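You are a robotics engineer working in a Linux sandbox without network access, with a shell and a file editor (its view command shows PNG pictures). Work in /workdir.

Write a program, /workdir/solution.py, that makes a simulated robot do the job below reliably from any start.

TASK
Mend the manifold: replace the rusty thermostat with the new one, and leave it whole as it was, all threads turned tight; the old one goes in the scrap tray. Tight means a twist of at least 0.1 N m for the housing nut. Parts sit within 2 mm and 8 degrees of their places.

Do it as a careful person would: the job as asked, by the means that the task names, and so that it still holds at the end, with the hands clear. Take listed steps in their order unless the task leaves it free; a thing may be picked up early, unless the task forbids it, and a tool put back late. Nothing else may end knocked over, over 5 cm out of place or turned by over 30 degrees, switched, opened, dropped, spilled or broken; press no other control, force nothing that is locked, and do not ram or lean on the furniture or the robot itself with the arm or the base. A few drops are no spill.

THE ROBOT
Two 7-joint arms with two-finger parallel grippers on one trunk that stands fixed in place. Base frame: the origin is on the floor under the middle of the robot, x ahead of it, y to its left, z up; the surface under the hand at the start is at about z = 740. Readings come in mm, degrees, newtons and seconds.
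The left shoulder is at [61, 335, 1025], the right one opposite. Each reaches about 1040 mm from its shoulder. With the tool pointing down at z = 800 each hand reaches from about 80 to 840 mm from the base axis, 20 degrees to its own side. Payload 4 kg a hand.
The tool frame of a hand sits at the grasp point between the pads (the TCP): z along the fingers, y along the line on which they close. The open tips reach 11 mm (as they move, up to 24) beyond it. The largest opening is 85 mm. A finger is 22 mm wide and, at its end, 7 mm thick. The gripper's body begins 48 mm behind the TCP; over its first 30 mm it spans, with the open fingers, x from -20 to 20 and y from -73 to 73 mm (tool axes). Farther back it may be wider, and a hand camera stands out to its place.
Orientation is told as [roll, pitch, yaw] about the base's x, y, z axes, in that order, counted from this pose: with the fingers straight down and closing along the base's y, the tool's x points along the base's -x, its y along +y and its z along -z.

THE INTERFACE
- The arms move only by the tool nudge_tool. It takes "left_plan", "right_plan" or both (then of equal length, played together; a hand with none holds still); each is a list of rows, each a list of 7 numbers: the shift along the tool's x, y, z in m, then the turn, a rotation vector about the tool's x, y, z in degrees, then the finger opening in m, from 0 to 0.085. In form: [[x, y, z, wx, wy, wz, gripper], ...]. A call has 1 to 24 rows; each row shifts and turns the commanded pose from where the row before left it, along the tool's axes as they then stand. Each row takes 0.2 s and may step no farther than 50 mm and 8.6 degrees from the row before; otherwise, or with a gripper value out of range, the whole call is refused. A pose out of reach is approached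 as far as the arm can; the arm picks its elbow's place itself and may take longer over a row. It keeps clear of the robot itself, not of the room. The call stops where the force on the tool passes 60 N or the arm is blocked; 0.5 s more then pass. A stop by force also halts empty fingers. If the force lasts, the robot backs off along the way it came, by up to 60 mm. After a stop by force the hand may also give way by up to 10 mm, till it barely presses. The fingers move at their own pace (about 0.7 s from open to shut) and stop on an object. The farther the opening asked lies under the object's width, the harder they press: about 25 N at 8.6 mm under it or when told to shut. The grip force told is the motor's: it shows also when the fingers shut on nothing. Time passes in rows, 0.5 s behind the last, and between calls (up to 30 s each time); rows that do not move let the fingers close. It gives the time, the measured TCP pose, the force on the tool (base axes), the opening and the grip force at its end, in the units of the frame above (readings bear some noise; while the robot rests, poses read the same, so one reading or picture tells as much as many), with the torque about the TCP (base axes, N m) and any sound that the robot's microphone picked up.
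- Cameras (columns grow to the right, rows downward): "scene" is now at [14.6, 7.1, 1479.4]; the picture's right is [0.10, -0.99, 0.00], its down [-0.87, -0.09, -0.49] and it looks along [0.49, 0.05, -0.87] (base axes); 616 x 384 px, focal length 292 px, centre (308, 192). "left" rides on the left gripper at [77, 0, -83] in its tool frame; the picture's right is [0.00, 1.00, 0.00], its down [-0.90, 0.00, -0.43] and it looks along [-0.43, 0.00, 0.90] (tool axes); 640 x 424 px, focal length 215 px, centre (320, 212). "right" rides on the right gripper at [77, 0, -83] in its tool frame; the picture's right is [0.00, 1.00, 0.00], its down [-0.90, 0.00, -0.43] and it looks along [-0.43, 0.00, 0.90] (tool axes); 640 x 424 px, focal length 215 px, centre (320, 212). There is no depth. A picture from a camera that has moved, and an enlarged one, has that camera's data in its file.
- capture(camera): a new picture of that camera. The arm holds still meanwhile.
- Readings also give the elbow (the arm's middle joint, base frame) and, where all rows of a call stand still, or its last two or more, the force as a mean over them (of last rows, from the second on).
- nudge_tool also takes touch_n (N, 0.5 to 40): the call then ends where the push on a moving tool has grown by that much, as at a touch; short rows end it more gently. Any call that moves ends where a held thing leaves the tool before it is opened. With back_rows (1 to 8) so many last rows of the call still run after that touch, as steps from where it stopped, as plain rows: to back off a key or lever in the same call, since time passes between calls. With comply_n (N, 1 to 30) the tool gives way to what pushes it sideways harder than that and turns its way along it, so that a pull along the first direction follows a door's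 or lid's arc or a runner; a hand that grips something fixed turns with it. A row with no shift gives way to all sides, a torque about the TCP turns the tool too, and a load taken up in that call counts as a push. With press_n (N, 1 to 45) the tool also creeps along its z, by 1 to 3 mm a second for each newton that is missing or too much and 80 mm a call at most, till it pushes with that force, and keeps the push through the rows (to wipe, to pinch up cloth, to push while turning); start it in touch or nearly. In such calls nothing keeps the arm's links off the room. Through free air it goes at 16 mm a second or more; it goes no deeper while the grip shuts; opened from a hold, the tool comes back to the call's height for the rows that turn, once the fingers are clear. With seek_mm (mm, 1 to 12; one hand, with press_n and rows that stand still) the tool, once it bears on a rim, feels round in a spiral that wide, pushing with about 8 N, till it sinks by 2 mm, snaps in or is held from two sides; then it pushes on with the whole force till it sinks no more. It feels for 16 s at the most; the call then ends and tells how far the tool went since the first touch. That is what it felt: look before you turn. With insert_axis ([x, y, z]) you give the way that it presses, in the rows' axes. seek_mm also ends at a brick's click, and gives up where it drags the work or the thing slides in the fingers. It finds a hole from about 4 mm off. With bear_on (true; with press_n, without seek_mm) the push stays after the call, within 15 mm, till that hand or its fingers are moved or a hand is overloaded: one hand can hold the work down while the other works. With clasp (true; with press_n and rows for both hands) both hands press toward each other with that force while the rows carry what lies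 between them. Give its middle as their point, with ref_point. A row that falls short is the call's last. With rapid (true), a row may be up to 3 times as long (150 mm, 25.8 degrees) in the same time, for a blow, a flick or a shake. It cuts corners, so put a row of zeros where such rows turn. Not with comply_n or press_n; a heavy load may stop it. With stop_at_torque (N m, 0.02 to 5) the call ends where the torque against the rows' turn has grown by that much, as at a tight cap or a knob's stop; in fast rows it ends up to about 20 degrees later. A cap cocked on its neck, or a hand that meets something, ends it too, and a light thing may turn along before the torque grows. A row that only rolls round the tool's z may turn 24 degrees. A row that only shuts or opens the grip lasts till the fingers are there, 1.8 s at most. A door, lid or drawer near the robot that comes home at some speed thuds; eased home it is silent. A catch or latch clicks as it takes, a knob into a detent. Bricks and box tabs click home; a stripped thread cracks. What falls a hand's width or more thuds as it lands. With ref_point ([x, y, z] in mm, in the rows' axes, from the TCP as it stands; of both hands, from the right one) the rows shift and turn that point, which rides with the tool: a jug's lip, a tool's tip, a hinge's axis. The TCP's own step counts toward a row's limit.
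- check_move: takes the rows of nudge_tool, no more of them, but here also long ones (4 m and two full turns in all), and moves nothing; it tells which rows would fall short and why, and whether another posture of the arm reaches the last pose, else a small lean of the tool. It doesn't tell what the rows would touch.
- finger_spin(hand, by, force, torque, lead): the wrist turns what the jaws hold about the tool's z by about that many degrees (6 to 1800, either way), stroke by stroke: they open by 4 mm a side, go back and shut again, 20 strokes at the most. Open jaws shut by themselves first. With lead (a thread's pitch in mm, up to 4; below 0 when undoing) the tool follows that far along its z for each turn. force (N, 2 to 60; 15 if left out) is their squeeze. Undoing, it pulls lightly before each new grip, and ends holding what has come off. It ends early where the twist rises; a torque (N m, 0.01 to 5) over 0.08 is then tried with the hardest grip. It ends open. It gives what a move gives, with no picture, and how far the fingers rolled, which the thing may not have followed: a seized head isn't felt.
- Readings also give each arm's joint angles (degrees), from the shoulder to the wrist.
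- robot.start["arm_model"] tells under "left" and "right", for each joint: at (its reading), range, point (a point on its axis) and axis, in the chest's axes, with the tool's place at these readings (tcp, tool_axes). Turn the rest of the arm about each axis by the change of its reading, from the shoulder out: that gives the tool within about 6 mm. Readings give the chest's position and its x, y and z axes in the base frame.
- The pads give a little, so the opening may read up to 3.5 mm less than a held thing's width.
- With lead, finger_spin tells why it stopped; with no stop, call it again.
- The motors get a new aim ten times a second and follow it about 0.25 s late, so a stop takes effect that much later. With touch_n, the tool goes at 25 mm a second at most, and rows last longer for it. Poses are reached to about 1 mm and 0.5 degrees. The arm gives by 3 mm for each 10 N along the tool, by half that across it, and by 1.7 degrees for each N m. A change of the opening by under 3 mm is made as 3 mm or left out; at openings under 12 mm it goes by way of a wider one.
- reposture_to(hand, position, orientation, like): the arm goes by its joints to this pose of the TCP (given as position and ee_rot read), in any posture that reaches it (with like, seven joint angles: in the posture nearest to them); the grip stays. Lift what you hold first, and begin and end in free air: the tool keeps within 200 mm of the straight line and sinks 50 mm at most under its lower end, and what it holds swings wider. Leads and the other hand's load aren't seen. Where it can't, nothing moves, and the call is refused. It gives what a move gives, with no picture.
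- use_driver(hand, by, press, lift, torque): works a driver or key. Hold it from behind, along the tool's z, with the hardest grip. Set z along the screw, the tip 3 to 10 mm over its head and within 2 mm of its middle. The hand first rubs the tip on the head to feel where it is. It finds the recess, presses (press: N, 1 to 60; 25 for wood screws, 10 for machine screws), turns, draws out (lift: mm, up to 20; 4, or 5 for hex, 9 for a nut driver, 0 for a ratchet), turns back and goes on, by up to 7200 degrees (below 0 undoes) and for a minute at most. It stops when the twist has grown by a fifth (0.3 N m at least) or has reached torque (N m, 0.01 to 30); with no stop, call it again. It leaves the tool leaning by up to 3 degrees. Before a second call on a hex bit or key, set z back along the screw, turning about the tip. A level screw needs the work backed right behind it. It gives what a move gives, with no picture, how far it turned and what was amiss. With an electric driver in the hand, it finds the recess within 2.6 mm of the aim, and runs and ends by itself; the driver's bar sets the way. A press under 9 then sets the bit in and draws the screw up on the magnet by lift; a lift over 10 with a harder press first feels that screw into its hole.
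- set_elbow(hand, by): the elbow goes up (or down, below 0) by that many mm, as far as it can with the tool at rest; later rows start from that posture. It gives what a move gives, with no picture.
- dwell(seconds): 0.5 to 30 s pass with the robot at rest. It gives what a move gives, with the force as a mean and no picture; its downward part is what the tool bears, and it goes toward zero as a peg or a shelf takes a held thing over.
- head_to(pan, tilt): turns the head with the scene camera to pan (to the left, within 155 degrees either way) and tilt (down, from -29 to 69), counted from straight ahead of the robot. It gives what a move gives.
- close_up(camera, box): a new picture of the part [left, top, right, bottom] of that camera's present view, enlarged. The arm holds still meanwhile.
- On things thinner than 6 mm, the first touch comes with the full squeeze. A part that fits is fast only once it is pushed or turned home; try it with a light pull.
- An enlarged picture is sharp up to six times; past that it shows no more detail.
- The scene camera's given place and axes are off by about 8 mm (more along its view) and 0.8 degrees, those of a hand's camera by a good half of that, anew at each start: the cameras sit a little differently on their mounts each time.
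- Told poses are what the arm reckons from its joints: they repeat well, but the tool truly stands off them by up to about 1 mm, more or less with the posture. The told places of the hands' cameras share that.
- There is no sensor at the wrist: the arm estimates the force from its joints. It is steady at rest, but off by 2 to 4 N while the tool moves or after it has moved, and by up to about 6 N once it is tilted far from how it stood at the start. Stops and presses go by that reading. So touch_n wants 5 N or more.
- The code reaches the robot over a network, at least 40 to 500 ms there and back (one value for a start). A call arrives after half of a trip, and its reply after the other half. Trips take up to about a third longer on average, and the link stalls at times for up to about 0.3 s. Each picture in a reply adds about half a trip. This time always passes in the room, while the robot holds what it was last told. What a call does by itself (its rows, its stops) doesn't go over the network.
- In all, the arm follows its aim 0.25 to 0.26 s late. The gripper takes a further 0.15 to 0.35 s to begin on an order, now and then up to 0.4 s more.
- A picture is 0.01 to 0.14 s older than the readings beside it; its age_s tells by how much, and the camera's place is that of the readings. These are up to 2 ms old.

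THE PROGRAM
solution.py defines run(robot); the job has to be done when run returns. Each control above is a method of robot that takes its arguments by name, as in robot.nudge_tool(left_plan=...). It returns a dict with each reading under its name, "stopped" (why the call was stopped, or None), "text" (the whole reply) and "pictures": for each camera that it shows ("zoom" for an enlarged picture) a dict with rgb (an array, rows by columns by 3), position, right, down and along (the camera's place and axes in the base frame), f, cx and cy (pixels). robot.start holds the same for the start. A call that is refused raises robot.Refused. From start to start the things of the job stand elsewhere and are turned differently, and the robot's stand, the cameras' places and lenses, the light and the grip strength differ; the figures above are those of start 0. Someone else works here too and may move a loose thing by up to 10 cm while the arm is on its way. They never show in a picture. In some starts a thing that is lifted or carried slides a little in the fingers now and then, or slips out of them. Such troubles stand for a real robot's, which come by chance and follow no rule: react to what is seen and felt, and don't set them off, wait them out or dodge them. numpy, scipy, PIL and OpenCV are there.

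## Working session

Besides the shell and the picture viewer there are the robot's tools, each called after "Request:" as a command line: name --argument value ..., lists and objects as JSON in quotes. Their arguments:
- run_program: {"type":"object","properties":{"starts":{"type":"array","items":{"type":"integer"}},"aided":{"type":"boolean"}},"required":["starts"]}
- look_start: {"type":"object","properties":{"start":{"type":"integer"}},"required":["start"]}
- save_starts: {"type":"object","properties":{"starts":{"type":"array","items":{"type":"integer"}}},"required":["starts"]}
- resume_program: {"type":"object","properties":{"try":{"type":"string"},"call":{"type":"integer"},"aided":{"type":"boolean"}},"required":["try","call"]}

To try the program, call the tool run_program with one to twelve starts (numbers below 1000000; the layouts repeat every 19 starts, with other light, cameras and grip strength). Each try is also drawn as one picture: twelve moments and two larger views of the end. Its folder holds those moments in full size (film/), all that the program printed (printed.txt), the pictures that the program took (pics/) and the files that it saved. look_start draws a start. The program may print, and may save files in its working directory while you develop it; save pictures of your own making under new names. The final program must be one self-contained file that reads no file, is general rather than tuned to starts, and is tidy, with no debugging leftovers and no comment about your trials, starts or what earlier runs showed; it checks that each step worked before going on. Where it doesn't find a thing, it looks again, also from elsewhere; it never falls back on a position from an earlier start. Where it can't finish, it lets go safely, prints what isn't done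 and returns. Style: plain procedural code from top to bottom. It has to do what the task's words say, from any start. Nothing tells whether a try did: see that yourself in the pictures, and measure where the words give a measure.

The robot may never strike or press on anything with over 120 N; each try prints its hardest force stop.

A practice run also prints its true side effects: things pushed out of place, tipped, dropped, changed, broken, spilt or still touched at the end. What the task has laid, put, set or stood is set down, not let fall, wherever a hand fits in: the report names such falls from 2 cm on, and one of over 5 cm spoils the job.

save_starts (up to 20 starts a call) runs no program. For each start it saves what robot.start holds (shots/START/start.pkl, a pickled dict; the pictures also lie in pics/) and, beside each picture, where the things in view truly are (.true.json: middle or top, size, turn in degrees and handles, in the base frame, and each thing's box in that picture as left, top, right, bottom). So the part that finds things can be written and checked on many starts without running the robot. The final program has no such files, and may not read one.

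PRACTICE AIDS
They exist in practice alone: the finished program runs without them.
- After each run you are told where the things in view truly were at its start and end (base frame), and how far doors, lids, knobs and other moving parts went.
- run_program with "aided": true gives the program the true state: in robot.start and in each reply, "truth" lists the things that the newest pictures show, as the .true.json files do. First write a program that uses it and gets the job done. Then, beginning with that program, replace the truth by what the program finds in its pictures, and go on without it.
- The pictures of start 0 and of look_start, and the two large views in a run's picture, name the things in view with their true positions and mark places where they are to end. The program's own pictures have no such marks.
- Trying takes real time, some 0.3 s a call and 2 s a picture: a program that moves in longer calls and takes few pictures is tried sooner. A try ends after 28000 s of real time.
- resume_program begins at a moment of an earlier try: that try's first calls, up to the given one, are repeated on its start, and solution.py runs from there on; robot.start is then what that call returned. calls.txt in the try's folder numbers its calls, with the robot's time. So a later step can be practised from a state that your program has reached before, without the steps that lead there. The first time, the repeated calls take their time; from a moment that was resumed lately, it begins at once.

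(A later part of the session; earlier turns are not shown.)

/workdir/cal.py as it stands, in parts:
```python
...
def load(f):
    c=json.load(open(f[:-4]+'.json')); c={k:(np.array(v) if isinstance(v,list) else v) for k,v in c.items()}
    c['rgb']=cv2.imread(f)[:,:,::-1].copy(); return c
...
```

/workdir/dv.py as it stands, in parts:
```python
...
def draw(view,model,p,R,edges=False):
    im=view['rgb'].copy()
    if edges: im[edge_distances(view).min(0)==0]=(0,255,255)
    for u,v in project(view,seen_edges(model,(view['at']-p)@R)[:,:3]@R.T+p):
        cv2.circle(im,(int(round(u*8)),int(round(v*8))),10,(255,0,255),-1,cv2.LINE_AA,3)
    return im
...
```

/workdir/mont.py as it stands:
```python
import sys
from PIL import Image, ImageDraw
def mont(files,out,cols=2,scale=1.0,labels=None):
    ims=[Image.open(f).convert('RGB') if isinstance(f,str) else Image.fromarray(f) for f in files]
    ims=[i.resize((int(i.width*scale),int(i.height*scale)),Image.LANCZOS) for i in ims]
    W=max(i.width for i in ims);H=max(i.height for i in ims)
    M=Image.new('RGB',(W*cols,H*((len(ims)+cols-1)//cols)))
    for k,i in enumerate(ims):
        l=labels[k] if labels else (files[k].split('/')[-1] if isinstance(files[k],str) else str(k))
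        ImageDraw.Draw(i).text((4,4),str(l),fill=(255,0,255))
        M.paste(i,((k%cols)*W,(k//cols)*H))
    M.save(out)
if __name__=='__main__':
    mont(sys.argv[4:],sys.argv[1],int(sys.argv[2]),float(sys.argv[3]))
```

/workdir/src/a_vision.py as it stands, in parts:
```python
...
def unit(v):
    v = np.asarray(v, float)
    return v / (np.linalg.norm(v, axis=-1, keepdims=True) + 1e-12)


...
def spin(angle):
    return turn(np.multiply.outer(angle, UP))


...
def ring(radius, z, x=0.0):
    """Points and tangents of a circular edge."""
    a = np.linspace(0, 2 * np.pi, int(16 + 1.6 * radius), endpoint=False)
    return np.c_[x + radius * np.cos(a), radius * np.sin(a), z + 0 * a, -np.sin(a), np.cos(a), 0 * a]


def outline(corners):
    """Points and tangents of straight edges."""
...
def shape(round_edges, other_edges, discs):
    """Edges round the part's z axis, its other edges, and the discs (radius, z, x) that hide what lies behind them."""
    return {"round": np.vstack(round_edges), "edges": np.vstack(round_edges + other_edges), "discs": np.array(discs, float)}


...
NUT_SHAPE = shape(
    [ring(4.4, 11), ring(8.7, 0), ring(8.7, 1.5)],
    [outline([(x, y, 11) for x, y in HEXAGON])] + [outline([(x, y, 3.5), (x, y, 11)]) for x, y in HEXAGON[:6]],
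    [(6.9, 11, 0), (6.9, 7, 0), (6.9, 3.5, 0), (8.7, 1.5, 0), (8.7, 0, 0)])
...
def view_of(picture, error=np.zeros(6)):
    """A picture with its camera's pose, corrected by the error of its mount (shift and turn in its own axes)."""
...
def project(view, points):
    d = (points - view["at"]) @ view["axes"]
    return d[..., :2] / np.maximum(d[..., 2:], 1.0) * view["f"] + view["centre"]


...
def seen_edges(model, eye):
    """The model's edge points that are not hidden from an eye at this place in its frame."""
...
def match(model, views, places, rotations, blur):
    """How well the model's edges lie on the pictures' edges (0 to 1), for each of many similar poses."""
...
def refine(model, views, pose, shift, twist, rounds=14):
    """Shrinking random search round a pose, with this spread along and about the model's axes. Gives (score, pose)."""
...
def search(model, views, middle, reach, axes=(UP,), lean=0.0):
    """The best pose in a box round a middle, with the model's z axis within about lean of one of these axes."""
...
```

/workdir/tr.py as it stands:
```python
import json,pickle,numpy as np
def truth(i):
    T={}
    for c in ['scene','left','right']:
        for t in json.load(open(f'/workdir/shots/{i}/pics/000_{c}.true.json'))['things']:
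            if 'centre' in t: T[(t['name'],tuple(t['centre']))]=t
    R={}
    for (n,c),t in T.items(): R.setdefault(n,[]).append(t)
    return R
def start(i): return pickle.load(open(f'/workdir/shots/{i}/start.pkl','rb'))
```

```bash
cd /workdir && cut -c1-260 runs/016_start9/printed.txt | head -60; cut -c1-260 runs/016_start5/printed.txt | head -3
```

```text
  19.1 l first score 0.65 at [479.66  13.61 813.05] tilt 0.3 yaw 93.6 | w 85.1 g 0.0 J [28, 34, -17, 73, 10, 75, -9]
  38.0 l calibrated [ 0.5  -1.52  0.18  0.01 -0.22 -0.22] [0.63 0.71 0.74 0.63] score 0.63 at [481.15  13.39 812.  ] tilt 0.0 yaw 93.7 | off [-0.85  0.39  0.  ] tilt 0 dyaw -0 | w 85.1 g 0.0 J [39, 35, 4, 81, -2, 64, -78]
  49.8 r first score 0.68 at [479.6   13.3  815.77] tilt 0.7 yaw 93.6 | w 85.1 g 0.0 J [19, 40, -40, 69, 25, 79, -15]
  68.1 r calibrated [ 2.35 -0.94  2.75  0.4  -0.24 -0.33] [0.67 0.66 0.64 0.68] score 0.64 at [481.36  13.36 812.  ] tilt 0.0 yaw 93.8 | off [-0.64  0.36  0.  ] tilt 0 dyaw -0 | w 85.1 g 0.1 J [12, 49, -58, 75, 41, 77, 52]
  81.8 r nut on stud score 0.83 at [484.39 -33.39 822.17] tilt 0.0 yaw 3.3 | off [0.39 0.61 0.67] tilt 0 dyaw -1 | w 85.1 g 0.1 J [24, 36, -18, 81, 12, 65, -85]
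 255.8 r pull 0.6  | w 12.7 g 45.2 J [1, 62, -74, 86, 60, 78, 45]
 261.6 r pull 0.4  | w 12.7 g 44.7 J [0, 62, -74, 86, 60, 78, 46]
 267.2 r pull 0.4  | w 12.7 g 45.1 J [1, 62, -73, 86, 60, 78, 45]
 272.6 r pull 0.4  | w 12.7 g 44.9 J [1, 62, -73, 86, 60, 78, 46]
 278.8 r pull 2.5  | w 12.7 g 44.7 J [1, 61, -73, 86, 59, 78, 45]
 281.4 r spot [354. -75.] 60.01 35  | w 12.7 g 44.7 J [1, 60, -74, 84, 58, 79, 46]
 286.1 r load [-3.08  0.59  2.1 ] [0.   0.   1.57] score 0.72 at [355.81 -77.23 759.2 ] tilt 0.0 yaw -57.8 | off [ 0.81 -1.23 -2.3 ] tilt 0 dyaw -2 | w 12.7 g 44.7 J [-1, 58, -69, 115, 66, 60, 22]
 292.8 r lowered [ 0.27 -0.38 -1.9 ]  | w 12.7 g 44.9 J [1, 60, -67, 116, 70, 58, 21]
 303.8 r nut on stud score 0.84 at [478.21  60.29 822.25] tilt 0.0 yaw 124.3 | off [-0.79  1.29  0.75] tilt 0 dyaw 0 | w 23.9 g 0.0 J [15, 60, -74, 68, 56, 88, 62]
 471.1 r pull 0.5  | w 12.7 g 44.7 J [17, 58, -57, 73, 48, 73, 50]
 476.6 r pull 0.4  | w 12.7 g 44.6 J [18, 58, -56, 73, 48, 73, 50]
 482.2 r pull 0.4  | w 12.7 g 44.9 J [18, 58, -56, 73, 48, 73, 50]
 487.7 r pull 0.4  | w 12.7 g 44.5 J [18, 58, -56, 73, 47, 73, 50]
 493.2 r pull 5.3  | w 12.7 g 45.1 J [17, 57, -56, 73, 47, 73, 50]
 494.9 r spot [345.  87.] 59.97 35  | w 12.7 g 45.0 J [18, 56, -57, 72, 46, 75, 51]
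 499.5 r load [-3.27  0.38  3.22] [ 0.    0.21 -1.26] score 0.72 at [347.2   84.32 758.48] tilt 0.0 yaw -55.1 | off [ 0.2  -1.68 -3.02] tilt 0 dyaw 1 | w 12.7 g 44.8 J [27, 56, -52, 92, 51, 58, 28]
 507.0 r lowered [ 0.25  0.58 -2.62]  | w 12.7 g 44.9 J [28, 58, -50, 93, 52, 55, 26]
 516.5 r last look score 0.72 at [481.35  12.58 811.87] tilt 0.0 yaw 93.9 | off [-0.65  0.58 -0.13] tilt 0 dyaw -0 | w 54.7 g 0.0 J [23, 41, -30, 76, 21, 68, -50]
 522.9 r grasp False  | w 32.9 g 44.8 J [24, 44, -28, 80, 22, 62, -52]
 525.1 r spot [ 336. -186.] 86.32 68  | w 32.9 g 45.0 J [23, 42, -29, 77, 20, 66, -50]
 530.0 r load [-0.36  0.16 -0.08] [-0.   -0.1  -0.01] score 0.74 at [ 335.11 -186.6   762.15] tilt 0.0 yaw 93.9 | off [0.11 0.4  0.15] tilt 0 dyaw -0 | w 32.9 g 45.0 J [6, 26, -27, 129, 24, 30, -48]
 536.6 r lowered [0.31 0.4  0.45]  | w 32.9 g 44.7 J [9, 29, -24, 130, 27, 25, -51]
 545.5 r last look score 0.84 at [481.17  13.2  808.73] tilt 0.0 yaw 93.9 | off [-0.83  0.2  -0.27] tilt 0 dyaw -0 | w 28.3 g 0.1 J [14, 49, -49, 78, 38, 70, 28]
 551.7 r grasp False  | w 12.0 g 44.5 J [15, 52, -47, 81, 40, 64, 26]
 561.6 r load [ 0.09 -0.07 -0.6 ] [ 0.2  -0.2  -0.17] score 0.67 at [ 485.9  -193.58  794.34] tilt 0.0 yaw 30.2 | off [-0.1   0.42 -0.66] tilt 0 dyaw 0 | w 12.0 g 44.6 J [-5, 40, -34, 103, 29, 47, -14]
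 568.3 r lowered [ 0.62 -0.01 -0.46]  | w 12.0 g 44.9 J [-3, 42, -32, 104, 31, 43, -15]
 577.6 l locate new thermostat [499.26 407.34 770.  ] score 0.58 at [491.41 394.78 766.18] tilt 78.3 yaw 151.7 | off [-0.9   0.09  0.36] tilt 78 dyaw -0 | w 85.1 g 0.1 J [-2, 26, 11, 97, -6, 58, 3]
 577.6 l spot [594. 435.] 47.39 55  | w 85.1 g 0.1 J [-2, 26, 11, 97, -6, 58, 3]
 585.3 l last look score 0.72 at [491.41 394.82 766.4 ] tilt 78.6 yaw 151.8 | off [-0.89  0.13  0.61] tilt 78 dyaw -0 | w 68.4 g 0.1 J [6, 35, 21, 107, -18, 41, -45]
 591.7 l grasp False  | w 53.2 g 44.2 J [4, 40, 19, 108, -21, 35, -42]
 602.8 l load [0.21 1.85 0.57] [-0.7  -0.22  0.25] score 0.75 at [593.2  434.22 786.23] tilt 59.1 yaw -10.9 | off [-1.41  0.6   0.17] tilt 59 dyaw 0 | w 53.2 g 44.1 J [-34, 52, -21, 83, -4, 50, 102]
 609.9 l lowered [ 0.57  0.12 -0.3 ]  | w 53.2 g 44.3 J [-34, 54, -21, 84, -4, 47, 102]
 618.1 l locate new thermostat [594.6  435.12 762.83] score 0.68 at [589.81 434.87 763.15] tilt 58.7 yaw 171.8 | off [-1.39  0.28  0.07] tilt 59 dyaw 1 | w 68.0 g 0.1 J [-5, 37, 11, 76, -7, 67, -6]
 618.1 l spot [594. 435.] 47.39 55  | w 68.0 g 0.1 J [-5, 37, 11, 76, -7, 67, -6]
 626.1 l last look score 0.88 at [589.73 434.94 762.94] tilt 59.1 yaw 171.5 | off [-1.49  0.37 -0.11] tilt 59 dyaw 0 | w 68.0 g 0.0 J [0, 46, -4, 86, 29, 54, 65]
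 632.5 l grasp False  | w 53.2 g 44.9 J [-1, 50, -2, 87, 30, 49, 64]
 639.6 l load [-0.93  0.55  0.24] [ 0.02 -0.16 -0.63] score 0.86 at [590.29 435.95 789.06] tilt 0.0 yaw 170.0 | off [-1.71  0.95 -0.94] tilt 1 dyaw -0 | w 53.2 g 45.3 J [-47, 60, -30, 78, -14, 58, 115]
 646.6 l lowered [-0.01 -0.03 -0.64]  | w 53.2 g 44.6 J [-47, 63, -30, 78, -13, 57, 116]
 655.5 l locate new thermostat [589.83 434.85 767.35] score 0.83 at [590.33 434.01 767.61] tilt 0.0 yaw 169.4 | off [-1.67  0.01 -0.39] tilt 0 dyaw 0 | w 68.0 g 0.1 J [-4, 37, 12, 78, -8, 66, -17]
 661.4 l last look score 0.83 at [590.45 434.29 767.51] tilt 0.0 yaw 169.3 | off [-1.55  0.29 -0.49] tilt 0 dyaw 0 | w 27.9 g 0.0 J [-11, 42, 1, 83, -1, 55, 22]
 667.2 l grasp False  | w 12.0 g 45.6 J [-11, 46, 1, 85, -1, 49, 23]
 675.0 l manifold score 0.73 at [481.14  13.4  812.  ] tilt 0.0 yaw 93.7 | w 12.0 g 44.4 J [30, 29, -10, 93, 6, 59, -6]
 680.6 l load [ 0.8   0.26 -0.56] [-0.1   0.1  -0.33] score 0.54 at [482.62  12.4  834.37] tilt 0.0 yaw 94.4 | off [-0.38  0.4  -0.63] tilt 0 dyaw 0 | w 12.0 g 45.0 J [25, 41, -20, 84, 16, 58, 36]
 687.7 l lowered [ 0.37  0.1  -0.23]  | w 12.0 g 44.8 J [25, 43, -20, 86, 17, 54, 36]
 693.6 l locate new thermostat [481.14  13.4  812.  ] score 0.80 at [481.49  13.91 808.35] tilt 0.0 yaw 93.7 | off [-0.51  0.91 -0.65] tilt 0 dyaw -0 | w 27.9 g 0.2 J [41, 35, 8, 80, -5, 65, 17]
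 702.7 r locate housing [ 336.36 -185.6   770.45] score 0.77 at [ 336.48 -185.33  740.41] tilt 0.0 yaw 94.0 | off [0.48 0.67 0.41] tilt 0 dyaw -0 | w 27.9 g 0.0 J [-12, 16, -48, 119, 15, 51, -12]
 707.6 r last look score 0.77 at [ 335.91 -185.59  740.14] tilt 0.0 yaw 93.8 | off [-0.09  0.41  0.14] tilt 0 dyaw -0 | w 54.7 g 0.0 J [10, 22, -22, 127, 14, 34, -39]
 713.5 r grasp False  | w 32.9 g 44.6 J [14, 28, -17, 130, 19, 24, -43]
 720.5 r manifold score 0.76 at [481.12  13.44 812.  ] tilt 0.0 yaw 93.7 | w 32.9 g 44.2 J [16, 35, -35, 88, 22, 64, -1]
 725.9 r load [ 0.48 -0.28 -0.59] [-0.2   0.1  -0.14] score 0.67 at [481.65  13.73 853.73] tilt 0.0 yaw 93.9 | off [-0.35  0.73 -0.27] tilt 0 dyaw -0 | w 32.9 g 45.1 J [28, 40, -20, 76, 14, 66, -46]
 735.5 r lowered [-0.07  0.49 -0.17]  | w 32.9 g 45.1 J [28, 42, -19, 80, 14, 60, -46]
 741.7 r manifold score 0.73 at [480.71  13.8  812.  ] tilt 0.0 yaw 93.9 | w 55.3 g 0.0 J [18, 34, -31, 89, 19, 63, -6]
 746.2 r locate nut [354.27 -75.38 743.6 ] score 0.80 at [353.21 -74.05 737.52] tilt 0.0 yaw 5.2 | off [-0.79 -0.05 -1.98] tilt 0 dyaw 0 | w 55.3 g 0.0 J [13, 24, -38, 107, 17, 55, -1]
 751.3 r last look score 0.90 at [353.12 -74.32 738.66] tilt 0.0 yaw 4.8 | off [-0.88 -0.32 -0.84] tilt 0 dyaw -0 | w 24.3 g 0.0 J [19, 36, -31, 115, 29, 37, -4]
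 757.2 r grasp False  | w 12.7 g 45.2 J [23, 40, -26, 117, 33, 30, -8]
  18.7 l first score 0.65 at [381.61 -92.33 808.31] tilt 0.5 yaw 20.9 | w 85.0 g 0.0 J [53, 33, -1, 72, 0, 75, -3]
  37.3 l calibrated [-0.37  0.02 -3.59 -0.18 -0.53  0.4 ] [0.63 0.73 0.66 0.69] score 0.63 at [384.25 -91.34 812.  ] tilt 0.0 yaw 20.2 | off [-0.75 -0.34  0.  ] tilt 0 dyaw -1 | w 85.0 g 0.1 J [64, 36, 20, 80, -12, 66, -73]
  48.9 r first score 0.70 at [382.18 -88.63 814.23] tilt 0.5 yaw 21.0 | w 85.0 g 0.0 J [169, -27, 115, 101, 26, 69, -16]
```

View /workdir/runs/016_start0/film.png

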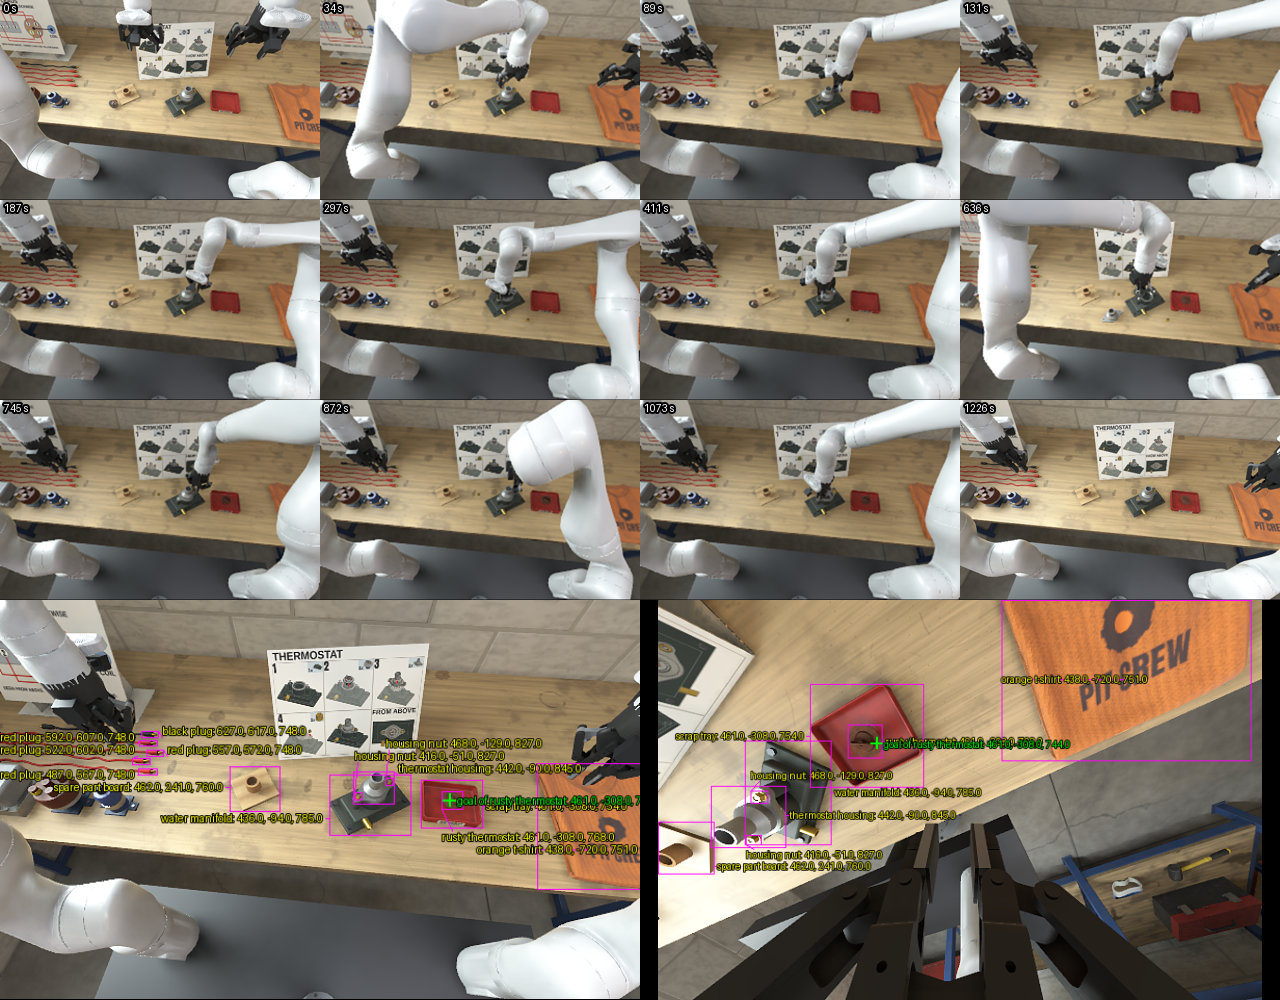

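```bash
cd /workdir && cat dv.py; ls runs/016_start9/pics | head -80 | tr '\n' ' '; python3 - <<'E'
import pickle
for s in range(38):
    d=pickle.load(open(f'shots/{s}/start.pkl','rb'))
    print(s,[round(x) for x in d['left_joint angles']],[round(x) for x in d['left_position']],[round(x) for x in d['right_joint angles']],[round(x) for x in d['right_position']], [round(x) for x in d['left_ee_rot']], [round(x) for x in d['right_ee_rot']])
print(d['arm_model']['right'])
E
```

```text
import sys,glob,json,time
sys.path.insert(0,'/workdir')
exec(open('/workdir/src/a_vision.py').read())
from cal import load
from tr import truth,start
from mont import mont
np.set_printoptions(precision=2,suppress=True,linewidth=200)
def draw(view,model,p,R,edges=False):
    im=view['rgb'].copy()
    if edges: im[edge_distances(view).min(0)==0]=(0,255,255)
    for u,v in project(view,seen_edges(model,(view['at']-p)@R)[:,:3]@R.T+p):
        cv2.circle(im,(int(round(u*8)),int(round(v*8))),10,(255,0,255),-1,cv2.LINE_AA,3)
    return im
def frame(a,yaw=0):
    a=unit(a); ax=np.cross(UP,a); ang=np.degrees(np.arctan2(np.linalg.norm(ax),a[2]))
    return turn(unit(ax+[1e-9,0,0])*ang)@turn([0,0,yaw])
def zooms(s,h,ks,run='011'):
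    fs=sorted(glob.glob(f'runs/{run}_start{s}/pics/*_zoom.png')); m=np.load(f'tmp/m_{s}_{h}.npy')
    return [view_of(load(fs[k]),m) for k in ks]
000_left.json 000_left.png 000_right.json 000_right.png 000_scene.json 000_scene.png 010_zoom.json 010_zoom.png 014_zoom.json 014_zoom.png 015_left.json 015_left.png 019_zoom.json 019_zoom.png 020_left.json 020_left.png 024_zoom.json 024_zoom.png 025_left.json 025_left.png 031_zoom.json 031_zoom.png 035_zoom.json 035_zoom.png 036_right.json 036_right.png 040_zoom.json 040_zoom.png 041_right.json 041_right.png 045_zoom.json 045_zoom.png 046_right.json 046_right.png 050_zoom.json 050_zoom.png 054_zoom.json 054_zoom.png 151_zoom.json 151_zoom.png 160_zoom.json 160_zoom.png 163_zoom.json 163_zoom.png 250_zoom.json 250_zoom.png 258_zoom.json 258_zoom.png 266_zoom.json 266_zoom.png 274_zoom.json 274_zoom.png 281_right.json 281_right.png 284_zoom.json 284_zoom.png 294_zoom.json 294_zoom.png 297_zoom.json 297_zoom.png 305_zoom.json 305_zoom.png 314_zoom.json 314_zoom.png 317_zoom.json 317_zoom.png 325_zoom.json 325_zoom.png 333_zoom.json 333_zoom.png 336_zoom.json 336_zoom.png 344_zoom.json 344_zoom.png 347_zoom.json 347_zoom.png 355_zoom.json 355_zoom.png 359_zoom.json 359_zoom.png 0 [12, 20, -26, 74, 9, 88, 143] [446, 110, 1102] [-35, 16, -70, 80, 15, 94, 146] [403, -222, 1147] [0, 0, 0] [0, 0, 0]
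1 [-21, 22, -66, 80, 20, 91, 137] [426, 175, 1113] [0, 21, -39, 83, 13, 81, 140] [440, -130, 1060] [0, 0, 0] [0, 0, 0]
2 [34, 27, -5, 52, 2, 101, 142] [459, 32, 1151] [114, -37, 75, 94, 36, 96, 142] [412, -355, 1089] [0, 0, 0] [0, 0, 0]
3 [18, 24, -22, 80, 9, 77, 140] [453, 82, 1034] [-51, 32, -86, 90, 32, 88, 145] [440, -319, 1072] [0, 0, 0] [0, 0, 0]
4 [-22, 17, -40, 81, 11, 86, 163] [464, 283, 1100] [38, 12, -2, 74, 0, 94, 140] [368, -77, 1150] [0, 0, 0] [0, 0, 0]
5 [33, 27, -6, 52, 3, 101, 142] [458, 37, 1155] [112, -25, 71, 91, 23, 97, 140] [368, -276, 1142] [0, 0, 0] [0, 0, 0]
6 [8, 17, -27, 78, 8, 87, 146] [438, 140, 1101] [-3, 13, -32, 74, 7, 96, 152] [420, -187, 1157] [0, 0, 0] [0, 0, 0]
7 [6, 0, -4, 85, 0, 95, 170] [370, 272, 1162] [20, 22, -19, 70, 7, 89, 141] [452, -78, 1100] [0, 0, 0] [0, 0, 0]
8 [-18, 4, -35, 83, 3, 93, 164] [384, 252, 1154] [44, 18, 0, 70, 0, 92, 135] [376, -16, 1124] [0, 0, 0] [0, 0, 0]
9 [2, 15, -29, 88, 7, 79, 149] [428, 168, 1063] [-23, 18, -61, 83, 16, 88, 143] [418, -190, 1109] [0, 0, 0] [0, 0, 0]
10 [15, 20, -24, 68, 8, 93, 143] [448, 105, 1128] [-6, 15, -39, 80, 10, 88, 147] [427, -171, 1111] [0, 0, 0] [0, 0, 0]
11 [-16, 25, -46, 80, 18, 83, 150] [494, 226, 1060] [2, 19, -36, 77, 11, 87, 143] [439, -138, 1100] [0, 0, 0] [0, 0, 0]
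12 [12, 21, -27, 80, 9, 81, 142] [447, 109, 1064] [24, 5, -10, 80, 1, 95, 146] [349, -141, 1163] [0, 0, 0] [0, 0, 0]
13 [5, 19, -32, 84, 10, 80, 144] [439, 136, 1060] [-36, 30, -75, 81, 29, 90, 144] [472, -269, 1085] [0, 0, 0] [0, 0, 0]
14 [-12, 16, -47, 76, 12, 93, 146] [424, 179, 1139] [-24, 19, -61, 88, 16, 83, 142] [418, -192, 1078] [0, 0, 0] [0, 0, 0]
15 [29, 8, -8, 77, 1, 95, 143] [359, 113, 1160] [-27, 16, -63, 79, 14, 94, 146] [411, -206, 1143] [0, 0, 0] [0, 0, 0]
16 [7, 15, -25, 72, 6, 95, 149] [433, 156, 1148] [-19, 12, -50, 76, 9, 96, 151] [409, -210, 1162] [0, 0, 0] [0, 0, 0]
17 [6, 15, -26, 76, 6, 91, 149] [432, 157, 1128] [35, 7, 0, 79, 0, 95, 145] [356, -121, 1159] [0, 0, 0] [0, 0, 0]
18 [-22, 21, -63, 83, 18, 87, 139] [423, 180, 1098] [-16, 18, -53, 84, 14, 85, 143] [423, -180, 1092] [0, 0, 0] [0, 0, 0]
19 [13, 21, -26, 80, 9, 81, 142] [448, 105, 1060] [-47, 29, -82, 84, 29, 91, 147] [449, -306, 1096] [0, 0, 0] [0, 0, 0]
20 [-3, 9, -28, 78, 4, 93, 156] [410, 208, 1149] [-2, 19, -39, 83, 12, 83, 143] [435, -147, 1076] [0, 0, 0] [0, 0, 0]
21 [25, 24, -16, 62, 6, 95, 142] [455, 65, 1132] [112, -25, 70, 88, 23, 100, 140] [366, -279, 1157] [0, 0, 0] [0, 0, 0]
22 [24, 37, -15, 48, 9, 96, 145] [541, 48, 1091] [116, -32, 79, 88, 32, 98, 146] [420, -346, 1120] [0, 0, 0] [0, 0, 0]
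23 [7, 1, -4, 88, 0, 91, 168] [376, 266, 1141] [9, 20, -30, 72, 10, 91, 142] [445, -115, 1116] [0, 0, 0] [0, 0, 0]
24 [23, 36, -17, 48, 10, 96, 144] [540, 52, 1092] [120, -26, 73, 88, 26, 100, 136] [379, -261, 1150] [0, 0, 0] [0, 0, 0]
25 [0, 12, -28, 85, 6, 84, 152] [421, 186, 1097] [-14, 14, -48, 77, 11, 93, 148] [418, -190, 1141] [0, 0, 0] [0, 0, 0]
26 [127, -31, 76, 92, 30, 95, 129] [390, 245, 1113] [34, 7, -2, 80, 0, 93, 144] [358, -119, 1150] [0, 0, 0] [0, 0, 0]
27 [124, -26, 98, 92, 25, 85, 152] [444, 314, 1074] [20, 22, -20, 69, 7, 90, 142] [452, -80, 1103] [0, 0, 0] [0, 0, 0]
28 [1, 6, -18, 86, 2, 88, 162] [398, 230, 1123] [4, 22, -36, 82, 13, 80, 140] [444, -119, 1057] [0, 0, 0] [0, 0, 0]
29 [5, 19, -34, 77, 11, 87, 142] [441, 130, 1100] [-16, 15, -48, 83, 11, 87, 148] [418, -192, 1108] [0, 0, 0] [0, 0, 0]
30 [7, 16, -26, 78, 7, 88, 148] [434, 152, 1113] [34, 8, -2, 79, 0, 93, 144] [361, -109, 1148] [0, 0, 0] [0, 0, 0]
31 [5, 20, -32, 83, 11, 80, 142] [441, 129, 1059] [-29, 16, -64, 78, 14, 95, 147] [407, -212, 1151] [0, 0, 0] [0, 0, 0]
32 [37, 10, -1, 76, 0, 94, 142] [365, 93, 1151] [-2, 14, -34, 73, 8, 96, 150] [424, -178, 1156] [0, 0, 0] [0, 0, 0]
33 [17, 21, -20, 77, 7, 84, 143] [448, 100, 1076] [-23, 18, -60, 88, 16, 83, 142] [418, -192, 1082] [0, 0, 0] [0, 0, 0]
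34 [-3, 18, -40, 81, 12, 85, 143] [434, 150, 1088] [-4, 15, -38, 74, 9, 94, 148] [426, -174, 1147] [0, 0, 0] [0, 0, 0]
35 [36, 12, -5, 73, 1, 95, 140] [369, 75, 1152] [-39, 18, -76, 86, 18, 90, 144] [401, -226, 1118] [0, 0, 0] [0, 0, 0]
36 [0, 19, -36, 84, 11, 81, 143] [436, 146, 1068] [-14, 19, -52, 84, 15, 84, 142] [427, -172, 1086] [0, 0, 0] [0, 0, 0]
37 [-37, 26, -85, 87, 26, 90, 133] [408, 213, 1100] [-29, 29, -64, 83, 26, 84, 145] [484, -247, 1058] [0, 0, 0] [0, 0, 0]
{'at': [-28.65, 29.21, -64.48, 82.59, 26.32, 84.38, 144.6], 'range': [[-175.0, 175.0], [-126.0, 126.0], [-175.0, 175.0], [2.0, 145.0], [-175.0, 175.0], [-117.0, 117.0], [-175.0, 175.0]], 'point': [[60.0, -330.0, -128.4], [57.4, -334.7, 0.0], [144.5, -389.5, 183.6], [231.5, -433.9, 370.1], [397.5, -309.0, 352.9], [483.4, -247.8, 342.7], [483.6, -247.6, 175.3]], 'axis': [[0.0, 0.0, 1.0], [0.4795, 0.8776, 0.0], [-0.4282, 0.234, -0.8728], [-0.4847, 0.7557, 0.4404], [-0.8115, -0.5764, 0.0959], [-0.5792, 0.8152, -0.001], [-0.0021, -0.0003, 1.0]], 'slides': [False, False, False, False, False, False, False], 'tcp': [483.9, -247.5, 33.2], 'tool_axes': [[-1.0, 0.0002, -0.0021], [0.0002, 1.0, 0.0003], [0.0021, 0.0003, -1.0]]}
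```

```bash
cd /workdir && grep -n close_up runs/016_start9/calls.txt | tr '\n' ';' | cut -c1-1500; echo; ls runs/016_start9/pics/*zoom.png | tail -22 | tr '\n' ' '; cat cal.py | head -20
```

```text
7:7 19.6 s close_up;10:10 25.4 s close_up;14:14 31.9 s close_up;18:18 38.5 s close_up;23:23 50.2 s close_up;26:26 55.8 s close_up;30:30 62.4 s close_up;34:34 68.6 s close_up;38:38 78.2 s close_up;41:41 82.2 s close_up;119:119 286.5 s close_up;127:127 300.0 s close_up;130:130 304.3 s close_up;208:208 500.0 s close_up;216:216 516.9 s close_up;223:223 530.4 s close_up;231:231 545.9 s close_up;240:240 562.0 s close_up;249:249 578.0 s close_up;252:252 585.8 s close_up;260:260 603.2 s close_up;268:268 618.6 s close_up;271:271 626.5 s close_up;278:278 640.0 s close_up;286:286 655.9 s close_up;289:289 661.9 s close_up;296:296 675.5 s close_up;299:299 681.0 s close_up;307:307 694.0 s close_up;311:311 703.2 s close_up;314:314 708.0 s close_up;321:321 721.0 s close_up;324:324 726.4 s close_up;332:332 742.1 s close_up;335:335 746.7 s close_up;338:338 751.7 s close_up;345:345 765.0 s close_up;354:354 781.6 s close_up;357:357 785.7 s close_up;506:506 1052.2 s close_up;509:509 1056.5 s close_up;512:512 1062.7 s close_up;515:515 1067.8 s close_up;522:522 1080.8 s close_up;531:531 1096.2 s close_up;534:534 1100.4 s close_up;

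runs/016_start9/pics/333_zoom.png runs/016_start9/pics/336_zoom.png runs/016_start9/pics/344_zoom.png runs/016_start9/pics/347_zoom.png runs/016_start9/pics/355_zoom.png runs/016_start9/pics/359_zoom.png runs/016_start9/pics/362_zoom.png runs/016_start9/pics/370_zoom.png runs/016_start9/pics/373_zoom.png runs/016_start9/pics/381_zoom.png runs/016_start9/pics/384_zoom.png runs/016_start9/pics/388_zoom.png runs/016_start9/pics/395_zoom.png runs/016_start9/pics/404_zoom.png runs/016_start9/pics/407_zoom.png runs/016_start9/pics/562_zoom.png runs/016_start9/pics/565_zoom.png runs/016_start9/pics/568_zoom.png runs/016_start9/pics/571_zoom.png runs/016_start9/pics/579_zoom.png runs/016_start9/pics/588_zoom.png runs/016_start9/pics/591_zoom.png import numpy as np, cv2, json, glob, sys, time
from scipy.spatial.transform import Rotation as Rot
from scipy.optimize import least_squares
np.set_printoptions(precision=2,suppress=True,linewidth=200)
def load(f):
    c=json.load(open(f[:-4]+'.json')); c={k:(np.array(v) if isinstance(v,list) else v) for k,v in c.items()}
    c['rgb']=cv2.imread(f)[:,:,::-1].copy(); return c
def axes(c):
    A=np.stack([c['right'],c['down'],c['along']],1); u,_,vt=np.linalg.svd(A); return u@vt
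def fix(c,m):
    A=axes(c); return dict(c,p=c['position']+A@m[:3],A=A@Rot.from_rotvec(m[3:6],degrees=True).as_matrix())
def proj(c,P):
    d=(np.asarray(P,float)-c['p'])@c['A']; return d[...,:2]/d[...,2:]*c['f']+[c['cx'],c['cy']]
def rays(c,uv):
    d=np.concatenate([(np.asarray(uv,float)-[c['cx'],c['cy']])/c['f'],np.ones(np.shape(uv)[:-1]+(1,))],-1)@c['A'].T
    return d/np.linalg.norm(d,axis=-1,keepdims=True)
def onz(c,uv,z):
    d=rays(c,uv); return c['p']+d*((z-c['p'][2])/d[...,2:])
def topview(c,x0,y0,n,res,z=740):
    g=np.arange(n)*res
```

```bash
cd /workdir && cat >> dv.py <<'E'
import re
def entries(run):
    """(label, hand, view, pose estimate) for every logged fit of a run, paired with the last zoom picture before it."""
    calls=[l.split() for l in open(f'runs/{run}/calls.txt')]
    times=[float(c[1]) for c in calls if c[3]=='close_up']
    files=sorted(glob.glob(f'runs/{run}/pics/*_zoom.png'),key=lambda f:int(f.split('/')[-1].split('_')[0]))
    err={'l':np.zeros(6),'r':np.zeros(6)}; out=[]
    for l in open(f'runs/{run}/printed.txt'):
        m=re.match(r'\s*([\d.]+) ([lr]) (.*?)score ([\d.]+) at \[(.*?)\] tilt ([\d.]+) yaw ([-\d.]+)',l)
        if not m: continue
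        t,h,label=float(m[1]),m[2],m[3]
        if label.startswith('calibrated'): err[h]=np.array(re.search(r'\[(.*?)\]',label)[1].split(),float)
        k=int(np.argmin([abs(x-t-0.4) for x in times]))
        out.append(dict(t=t,label=label.split('[')[0].strip(),hand=h,file=files[k],prev=files[k-1],err=err[h].copy(),score=float(m[4]),p=np.array(m[5].split(),float),tilt=float(m[6]),yaw=float(m[7]),line=l.strip()))
    return out
E
cat > t7.py <<'E'
from dv import *
ims=[]
for run in ('016_start9','016_start0'):
    for e in entries(run):
        if e['hand']=='r' and ((e['label']=='load' and 'w 12.' in e['line'] and 'w 12.0' not in e['line']) or (e['label']=='last look' and e['p'][2]<739.5)):
            v=view_of(load(e['file']),e['err']); print(e['file'],e['label'],e['p'])
            im=draw(v,NUT_SHAPE,e['p'],spin(e['yaw']))
            f=f'tmp/n{len(ims)}.png'; cv2.imwrite(f,im[:,:,::-1]); ims.append(f)
import os; os.system('python3 mont.py tmp/o.png 3 0.8 '+' '.join(ims[:9]))
E
python3 t7.py
```

```text
runs/016_start9/pics/151_zoom.png load [355.81 -77.23 759.2 ]
runs/016_start9/pics/250_zoom.png load [347.2   84.32 758.48]
runs/016_start9/pics/388_zoom.png last look [353.12 -74.32 738.66]
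runs/016_start9/pics/395_zoom.png load [484.45 -35.63 852.79]
runs/016_start9/pics/571_zoom.png last look [343.78  88.91 738.51]
runs/016_start9/pics/579_zoom.png load [479.36  57.65 851.37]
runs/016_start0/pics/152_zoom.png load [ 349.22 -213.42  759.8 ]
runs/016_start0/pics/253_zoom.png load [481.14  59.24 760.32]
runs/016_start0/pics/409_zoom.png last look [ 345.86 -212.99  738.63]
runs/016_start0/pics/417_zoom.png load [ 466.55 -129.75  853.19]
runs/016_start0/pics/592_zoom.png last look [477.83  59.87 737.96]
runs/016_start0/pics/600_zoom.png load [414.81 -51.68 854.18]
```

View /workdir/tmp/o.png

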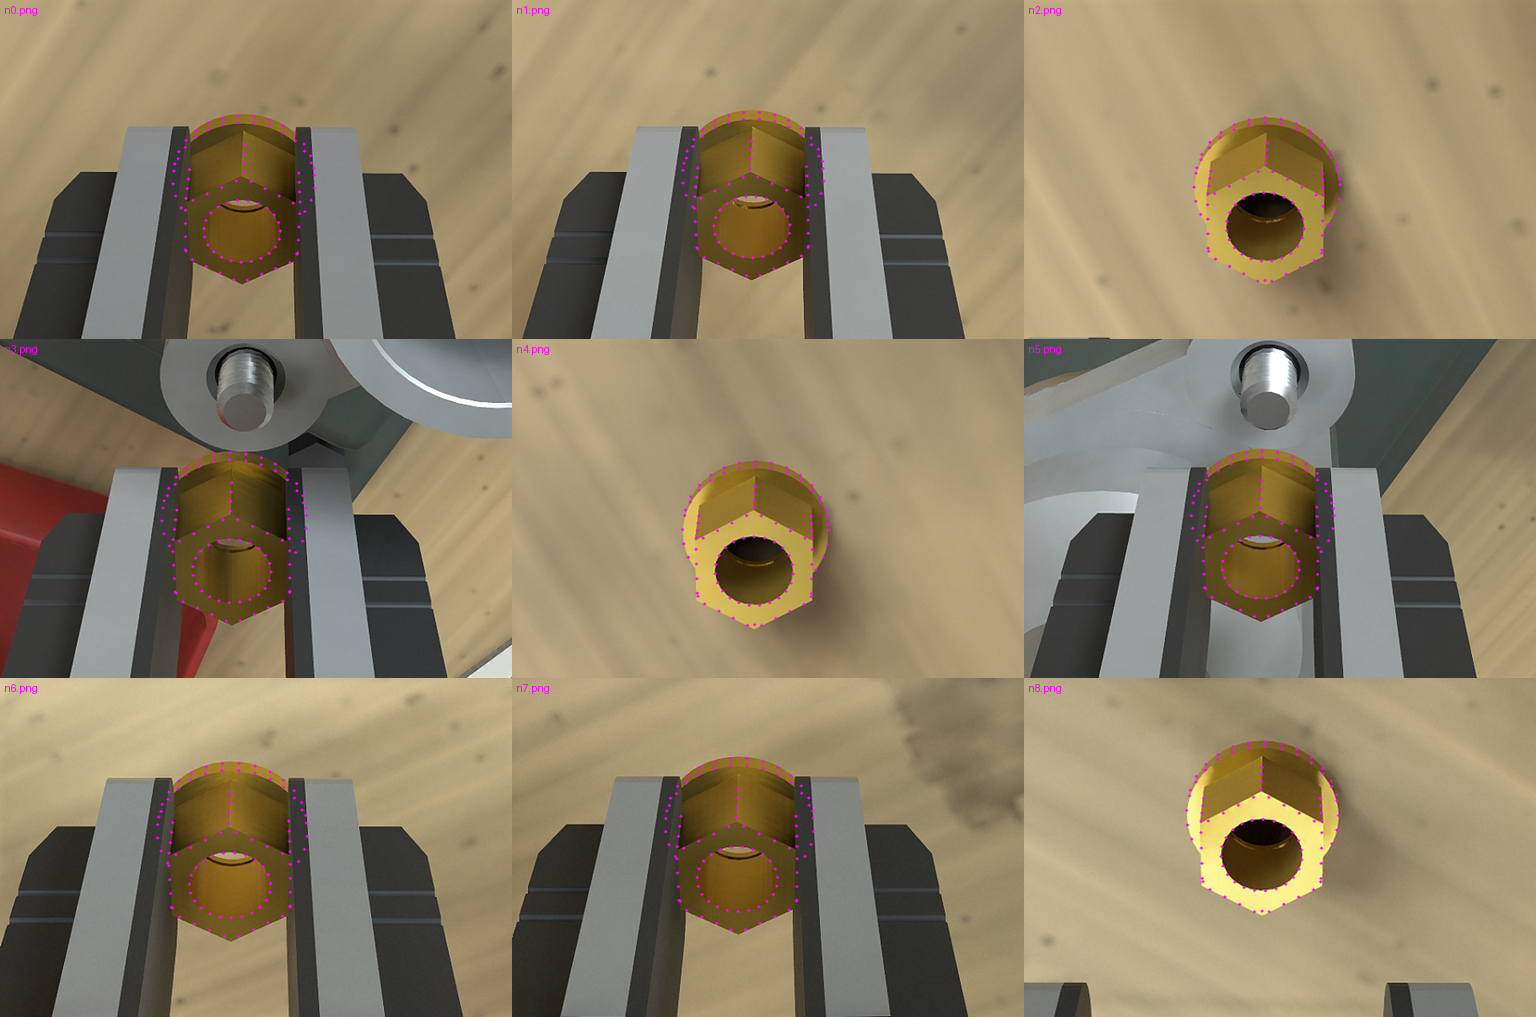

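```bash
cd /workdir && cat > t8.py <<'E'
from dv import *
from scipy.ndimage import map_coordinates
from scipy.optimize import minimize
data=[]
for run in ('016_start9','016_start0','016_start5'):
    for e in entries(run):
        if e['hand']!='r' or e['score']<0.6: continue
        if (e['label'] in('last look','locate nut') and e['p'][2]<739.5): z=740
        elif e['label']=='nut on stud' and e['p'][2]<823: z=822
        else: continue
        v=view_of(load(e['file']),e['err']); p=e['p']+(v['at']-e['p'])*(z-e['p'][2])/(v['at'][2]-e['p'][2])
        g=cv2.GaussianBlur(np.sqrt(v['rgb'].astype('f4')+6),(0,0),1.0)
        data.append((v,g,p,e['yaw'],e['label']))
print(len(data))
# measure, for each model edge, the offset of the strongest edge along its normal
def parts(q):
    rb,rf,hf,rh,ht,hl=q
    H=[(rh*math.cos(k*math.pi/3),rh*math.sin(k*math.pi/3)) for k in range(7)]
    return [ring(rb,ht),ring(rf,0),ring(rf,hf),outline([(x,y,ht) for x,y in H]),np.vstack([outline([(x,y,hl),(x,y,ht)]) for x,y in H[:6]])]
q0=np.array([4.4,8.7,1.5,7.5,11,3.5])
obs=[]
for v,g,p,yaw,lab in data:
    R=spin(yaw); P=parts(q0); allp=np.vstack(P); idx=np.arange(len(allp))
    vis=seen_edges(dict(NUT_SHAPE,edges=np.c_[allp,idx]),(v['at']-p)@R); ids=vis[:,6].astype(int)
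    uv=project(v,vis[:,:3]@R.T+p); t=unit(project(v,(vis[:,:3]+0.01*vis[:,3:6])@R.T+p)-uv); n=t[:,::-1]*[-1,1]
    sc=v['f']/np.linalg.norm(v['at']-p); s=np.linspace(-0.55,0.55,45)*sc
    S=uv[:,None]+n[:,None]*s[None,:,None]
    prof=np.stack([map_coordinates(g[...,c],[S[...,1],S[...,0]],order=3) for c in range(3)],-1)
    gr=np.linalg.norm(np.gradient(prof,s,axis=1),axis=2); k=gr.argmax(1); ok=(k>2)&(k<42)&(gr.max(1)>0.25)
    obs.append((ids[ok],S[np.arange(len(k)),k][ok],n[ok],sc))
def res(x,split=False):
    q=np.r_[x[:4],11,3.5]; allp=np.vstack(parts(q)) if len(np.vstack(parts(q)))==len(np.vstack(parts(q0))) else None
    out=[]
    for i,((v,g,p,yaw,lab),(ids,S,n,sc)) in enumerate(zip(data,obs)):
        d=x[4+3*i:7+3*i]; uv=project(v,pts(q)[ids]@spin(yaw+d[2]).T+p+[d[0],d[1],0]); out.append(((uv-S)*n).sum(1)/sc)
    return np.concatenate(out)
P0=parts(q0)
def pts(q):
    a=[x[:,:3].copy() for x in P0]
    a[0][:,:2]*=q[0]/q0[0]; a[1][:,:2]*=q[1]/q0[1]; a[2][:,:2]*=q[1]/q0[1]; a[2][:,2]=q[2]; a[3][:,:2]*=q[3]/q0[3]; a[4][:,:2]*=q[3]/q0[3]
    return np.vstack(a)
r=least_squares(res,np.r_[q0[:4],np.zeros(3*len(data))],loss='soft_l1',f_scale=0.05)
print(r.x[:4],np.median(np.abs(r.fun)))
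E
python3 t8.py
```

```text
16
[4.31 8.53 0.81 7.56] 0.028266596717204398
```

```bash
cd /workdir && cat > t9.py <<'E'
from dv import *
data=[]
for run in ('016_start9','016_start0'):
    for e in entries(run):
        if e['hand']!='r' or e['score']<0.6: continue
        if (e['label'] in('last look','locate nut') and e['p'][2]<739.5): z=740
        elif e['label']=='load' and re.search(r'w 12\.[5-9]',e['line']): z=e['p'][2]-float(re.search(r'off \[(.*?)\]',e['line'])[1].split()[2])
        else: continue
        v=view_of(load(e['file']),e['err']); p=e['p']+(v['at']-e['p'])*(z-e['p'][2])/(v['at'][2]-e['p'][2])
        data.append((v,p,e['yaw'],e['label']))
data.sort(key=lambda d:d[3]); print([d[3] for d in data])
for rb,rf,hf,rh in [(4.3,8.5,1.0,7.5),(4.3,8.5,1.4,7.5),(4.3,8.5,1.4,7.55),(4.25,8.5,1.2,7.5)]:
    H=[(rh*math.cos(k*math.pi/3),rh*math.sin(k*math.pi/3)) for k in range(7)]
    M=shape([ring(rb, 11), ring(rf, 0), ring(rf, hf)],[outline([(x, y, 11) for x, y in H])] + [outline([(x, y, 3.5), (x, y, 11)]) for x, y in H[:6]],[(6.9, 11, 0), (6.9, 7, 0), (6.9, 3.5, 0), (rf, hf, 0), (rf, 0, 0)])
    out=[]
    for v,p,yaw,lab in data:
        d=unit(v['at']-p); ts=np.arange(-6,6.1,0.5); sc=[]
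        for t in ts:
            q=p+d/d[2]*t; sc.append(refine(M,[v],(q,spin(yaw)),[0.15,0.15,0],[0,0,0.5],4)[0])
        out.append((ts[np.argmax(sc)],max(sc)))
    print(rb,rf,hf,rh,*np.array(out).T,sep='\n')
E
python3 t9.py
```

```text
['last look', 'last look', 'last look', 'last look', 'load', 'load', 'load', 'load', 'load', 'load', 'load', 'load', 'locate nut', 'locate nut', 'locate nut', 'locate nut']
4.3
8.5
1.0
7.5
[ 1.   0.5  1.5  1.   0.   0.5  0.  -0.5  0.  -0.5  1.  -1.5  0.5  1.   1.5  0.5]
[0.92 0.92 0.93 0.89 0.68 0.69 0.7  0.71 0.76 0.76 0.75 0.75 0.88 0.88 0.89 0.9 ]
4.3
8.5
1.4
7.5
[ 0.   0.5  0.5  0.5 -0.5 -1.  -1.  -1.   0.  -0.5  0.  -1.   1.   1.5  1.5  0.5]
[0.94 0.93 0.95 0.92 0.71 0.72 0.72 0.72 0.77 0.78 0.78 0.77 0.87 0.88 0.89 0.89]
4.3
8.5
1.4
7.55
[ 0.   0.   0.5  0.  -1.  -1.  -0.5 -1.  -0.5 -1.   0.  -1.5  0.5  1.5  0.5  0.5]
[0.94 0.94 0.95 0.93 0.71 0.7  0.73 0.72 0.78 0.78 0.78 0.77 0.88 0.87 0.88 0.89]
4.25
8.5
1.2
7.5
[ 0.5  0.5  1.   0.5  0.5 -0.5 -1.  -2.5  0.5 -0.5  0.  -1.   1.   1.   2.5  2. ]
[0.92 0.92 0.93 0.9  0.68 0.69 0.7  0.7  0.77 0.76 0.76 0.75 0.88 0.89 0.89 0.9 ]
```

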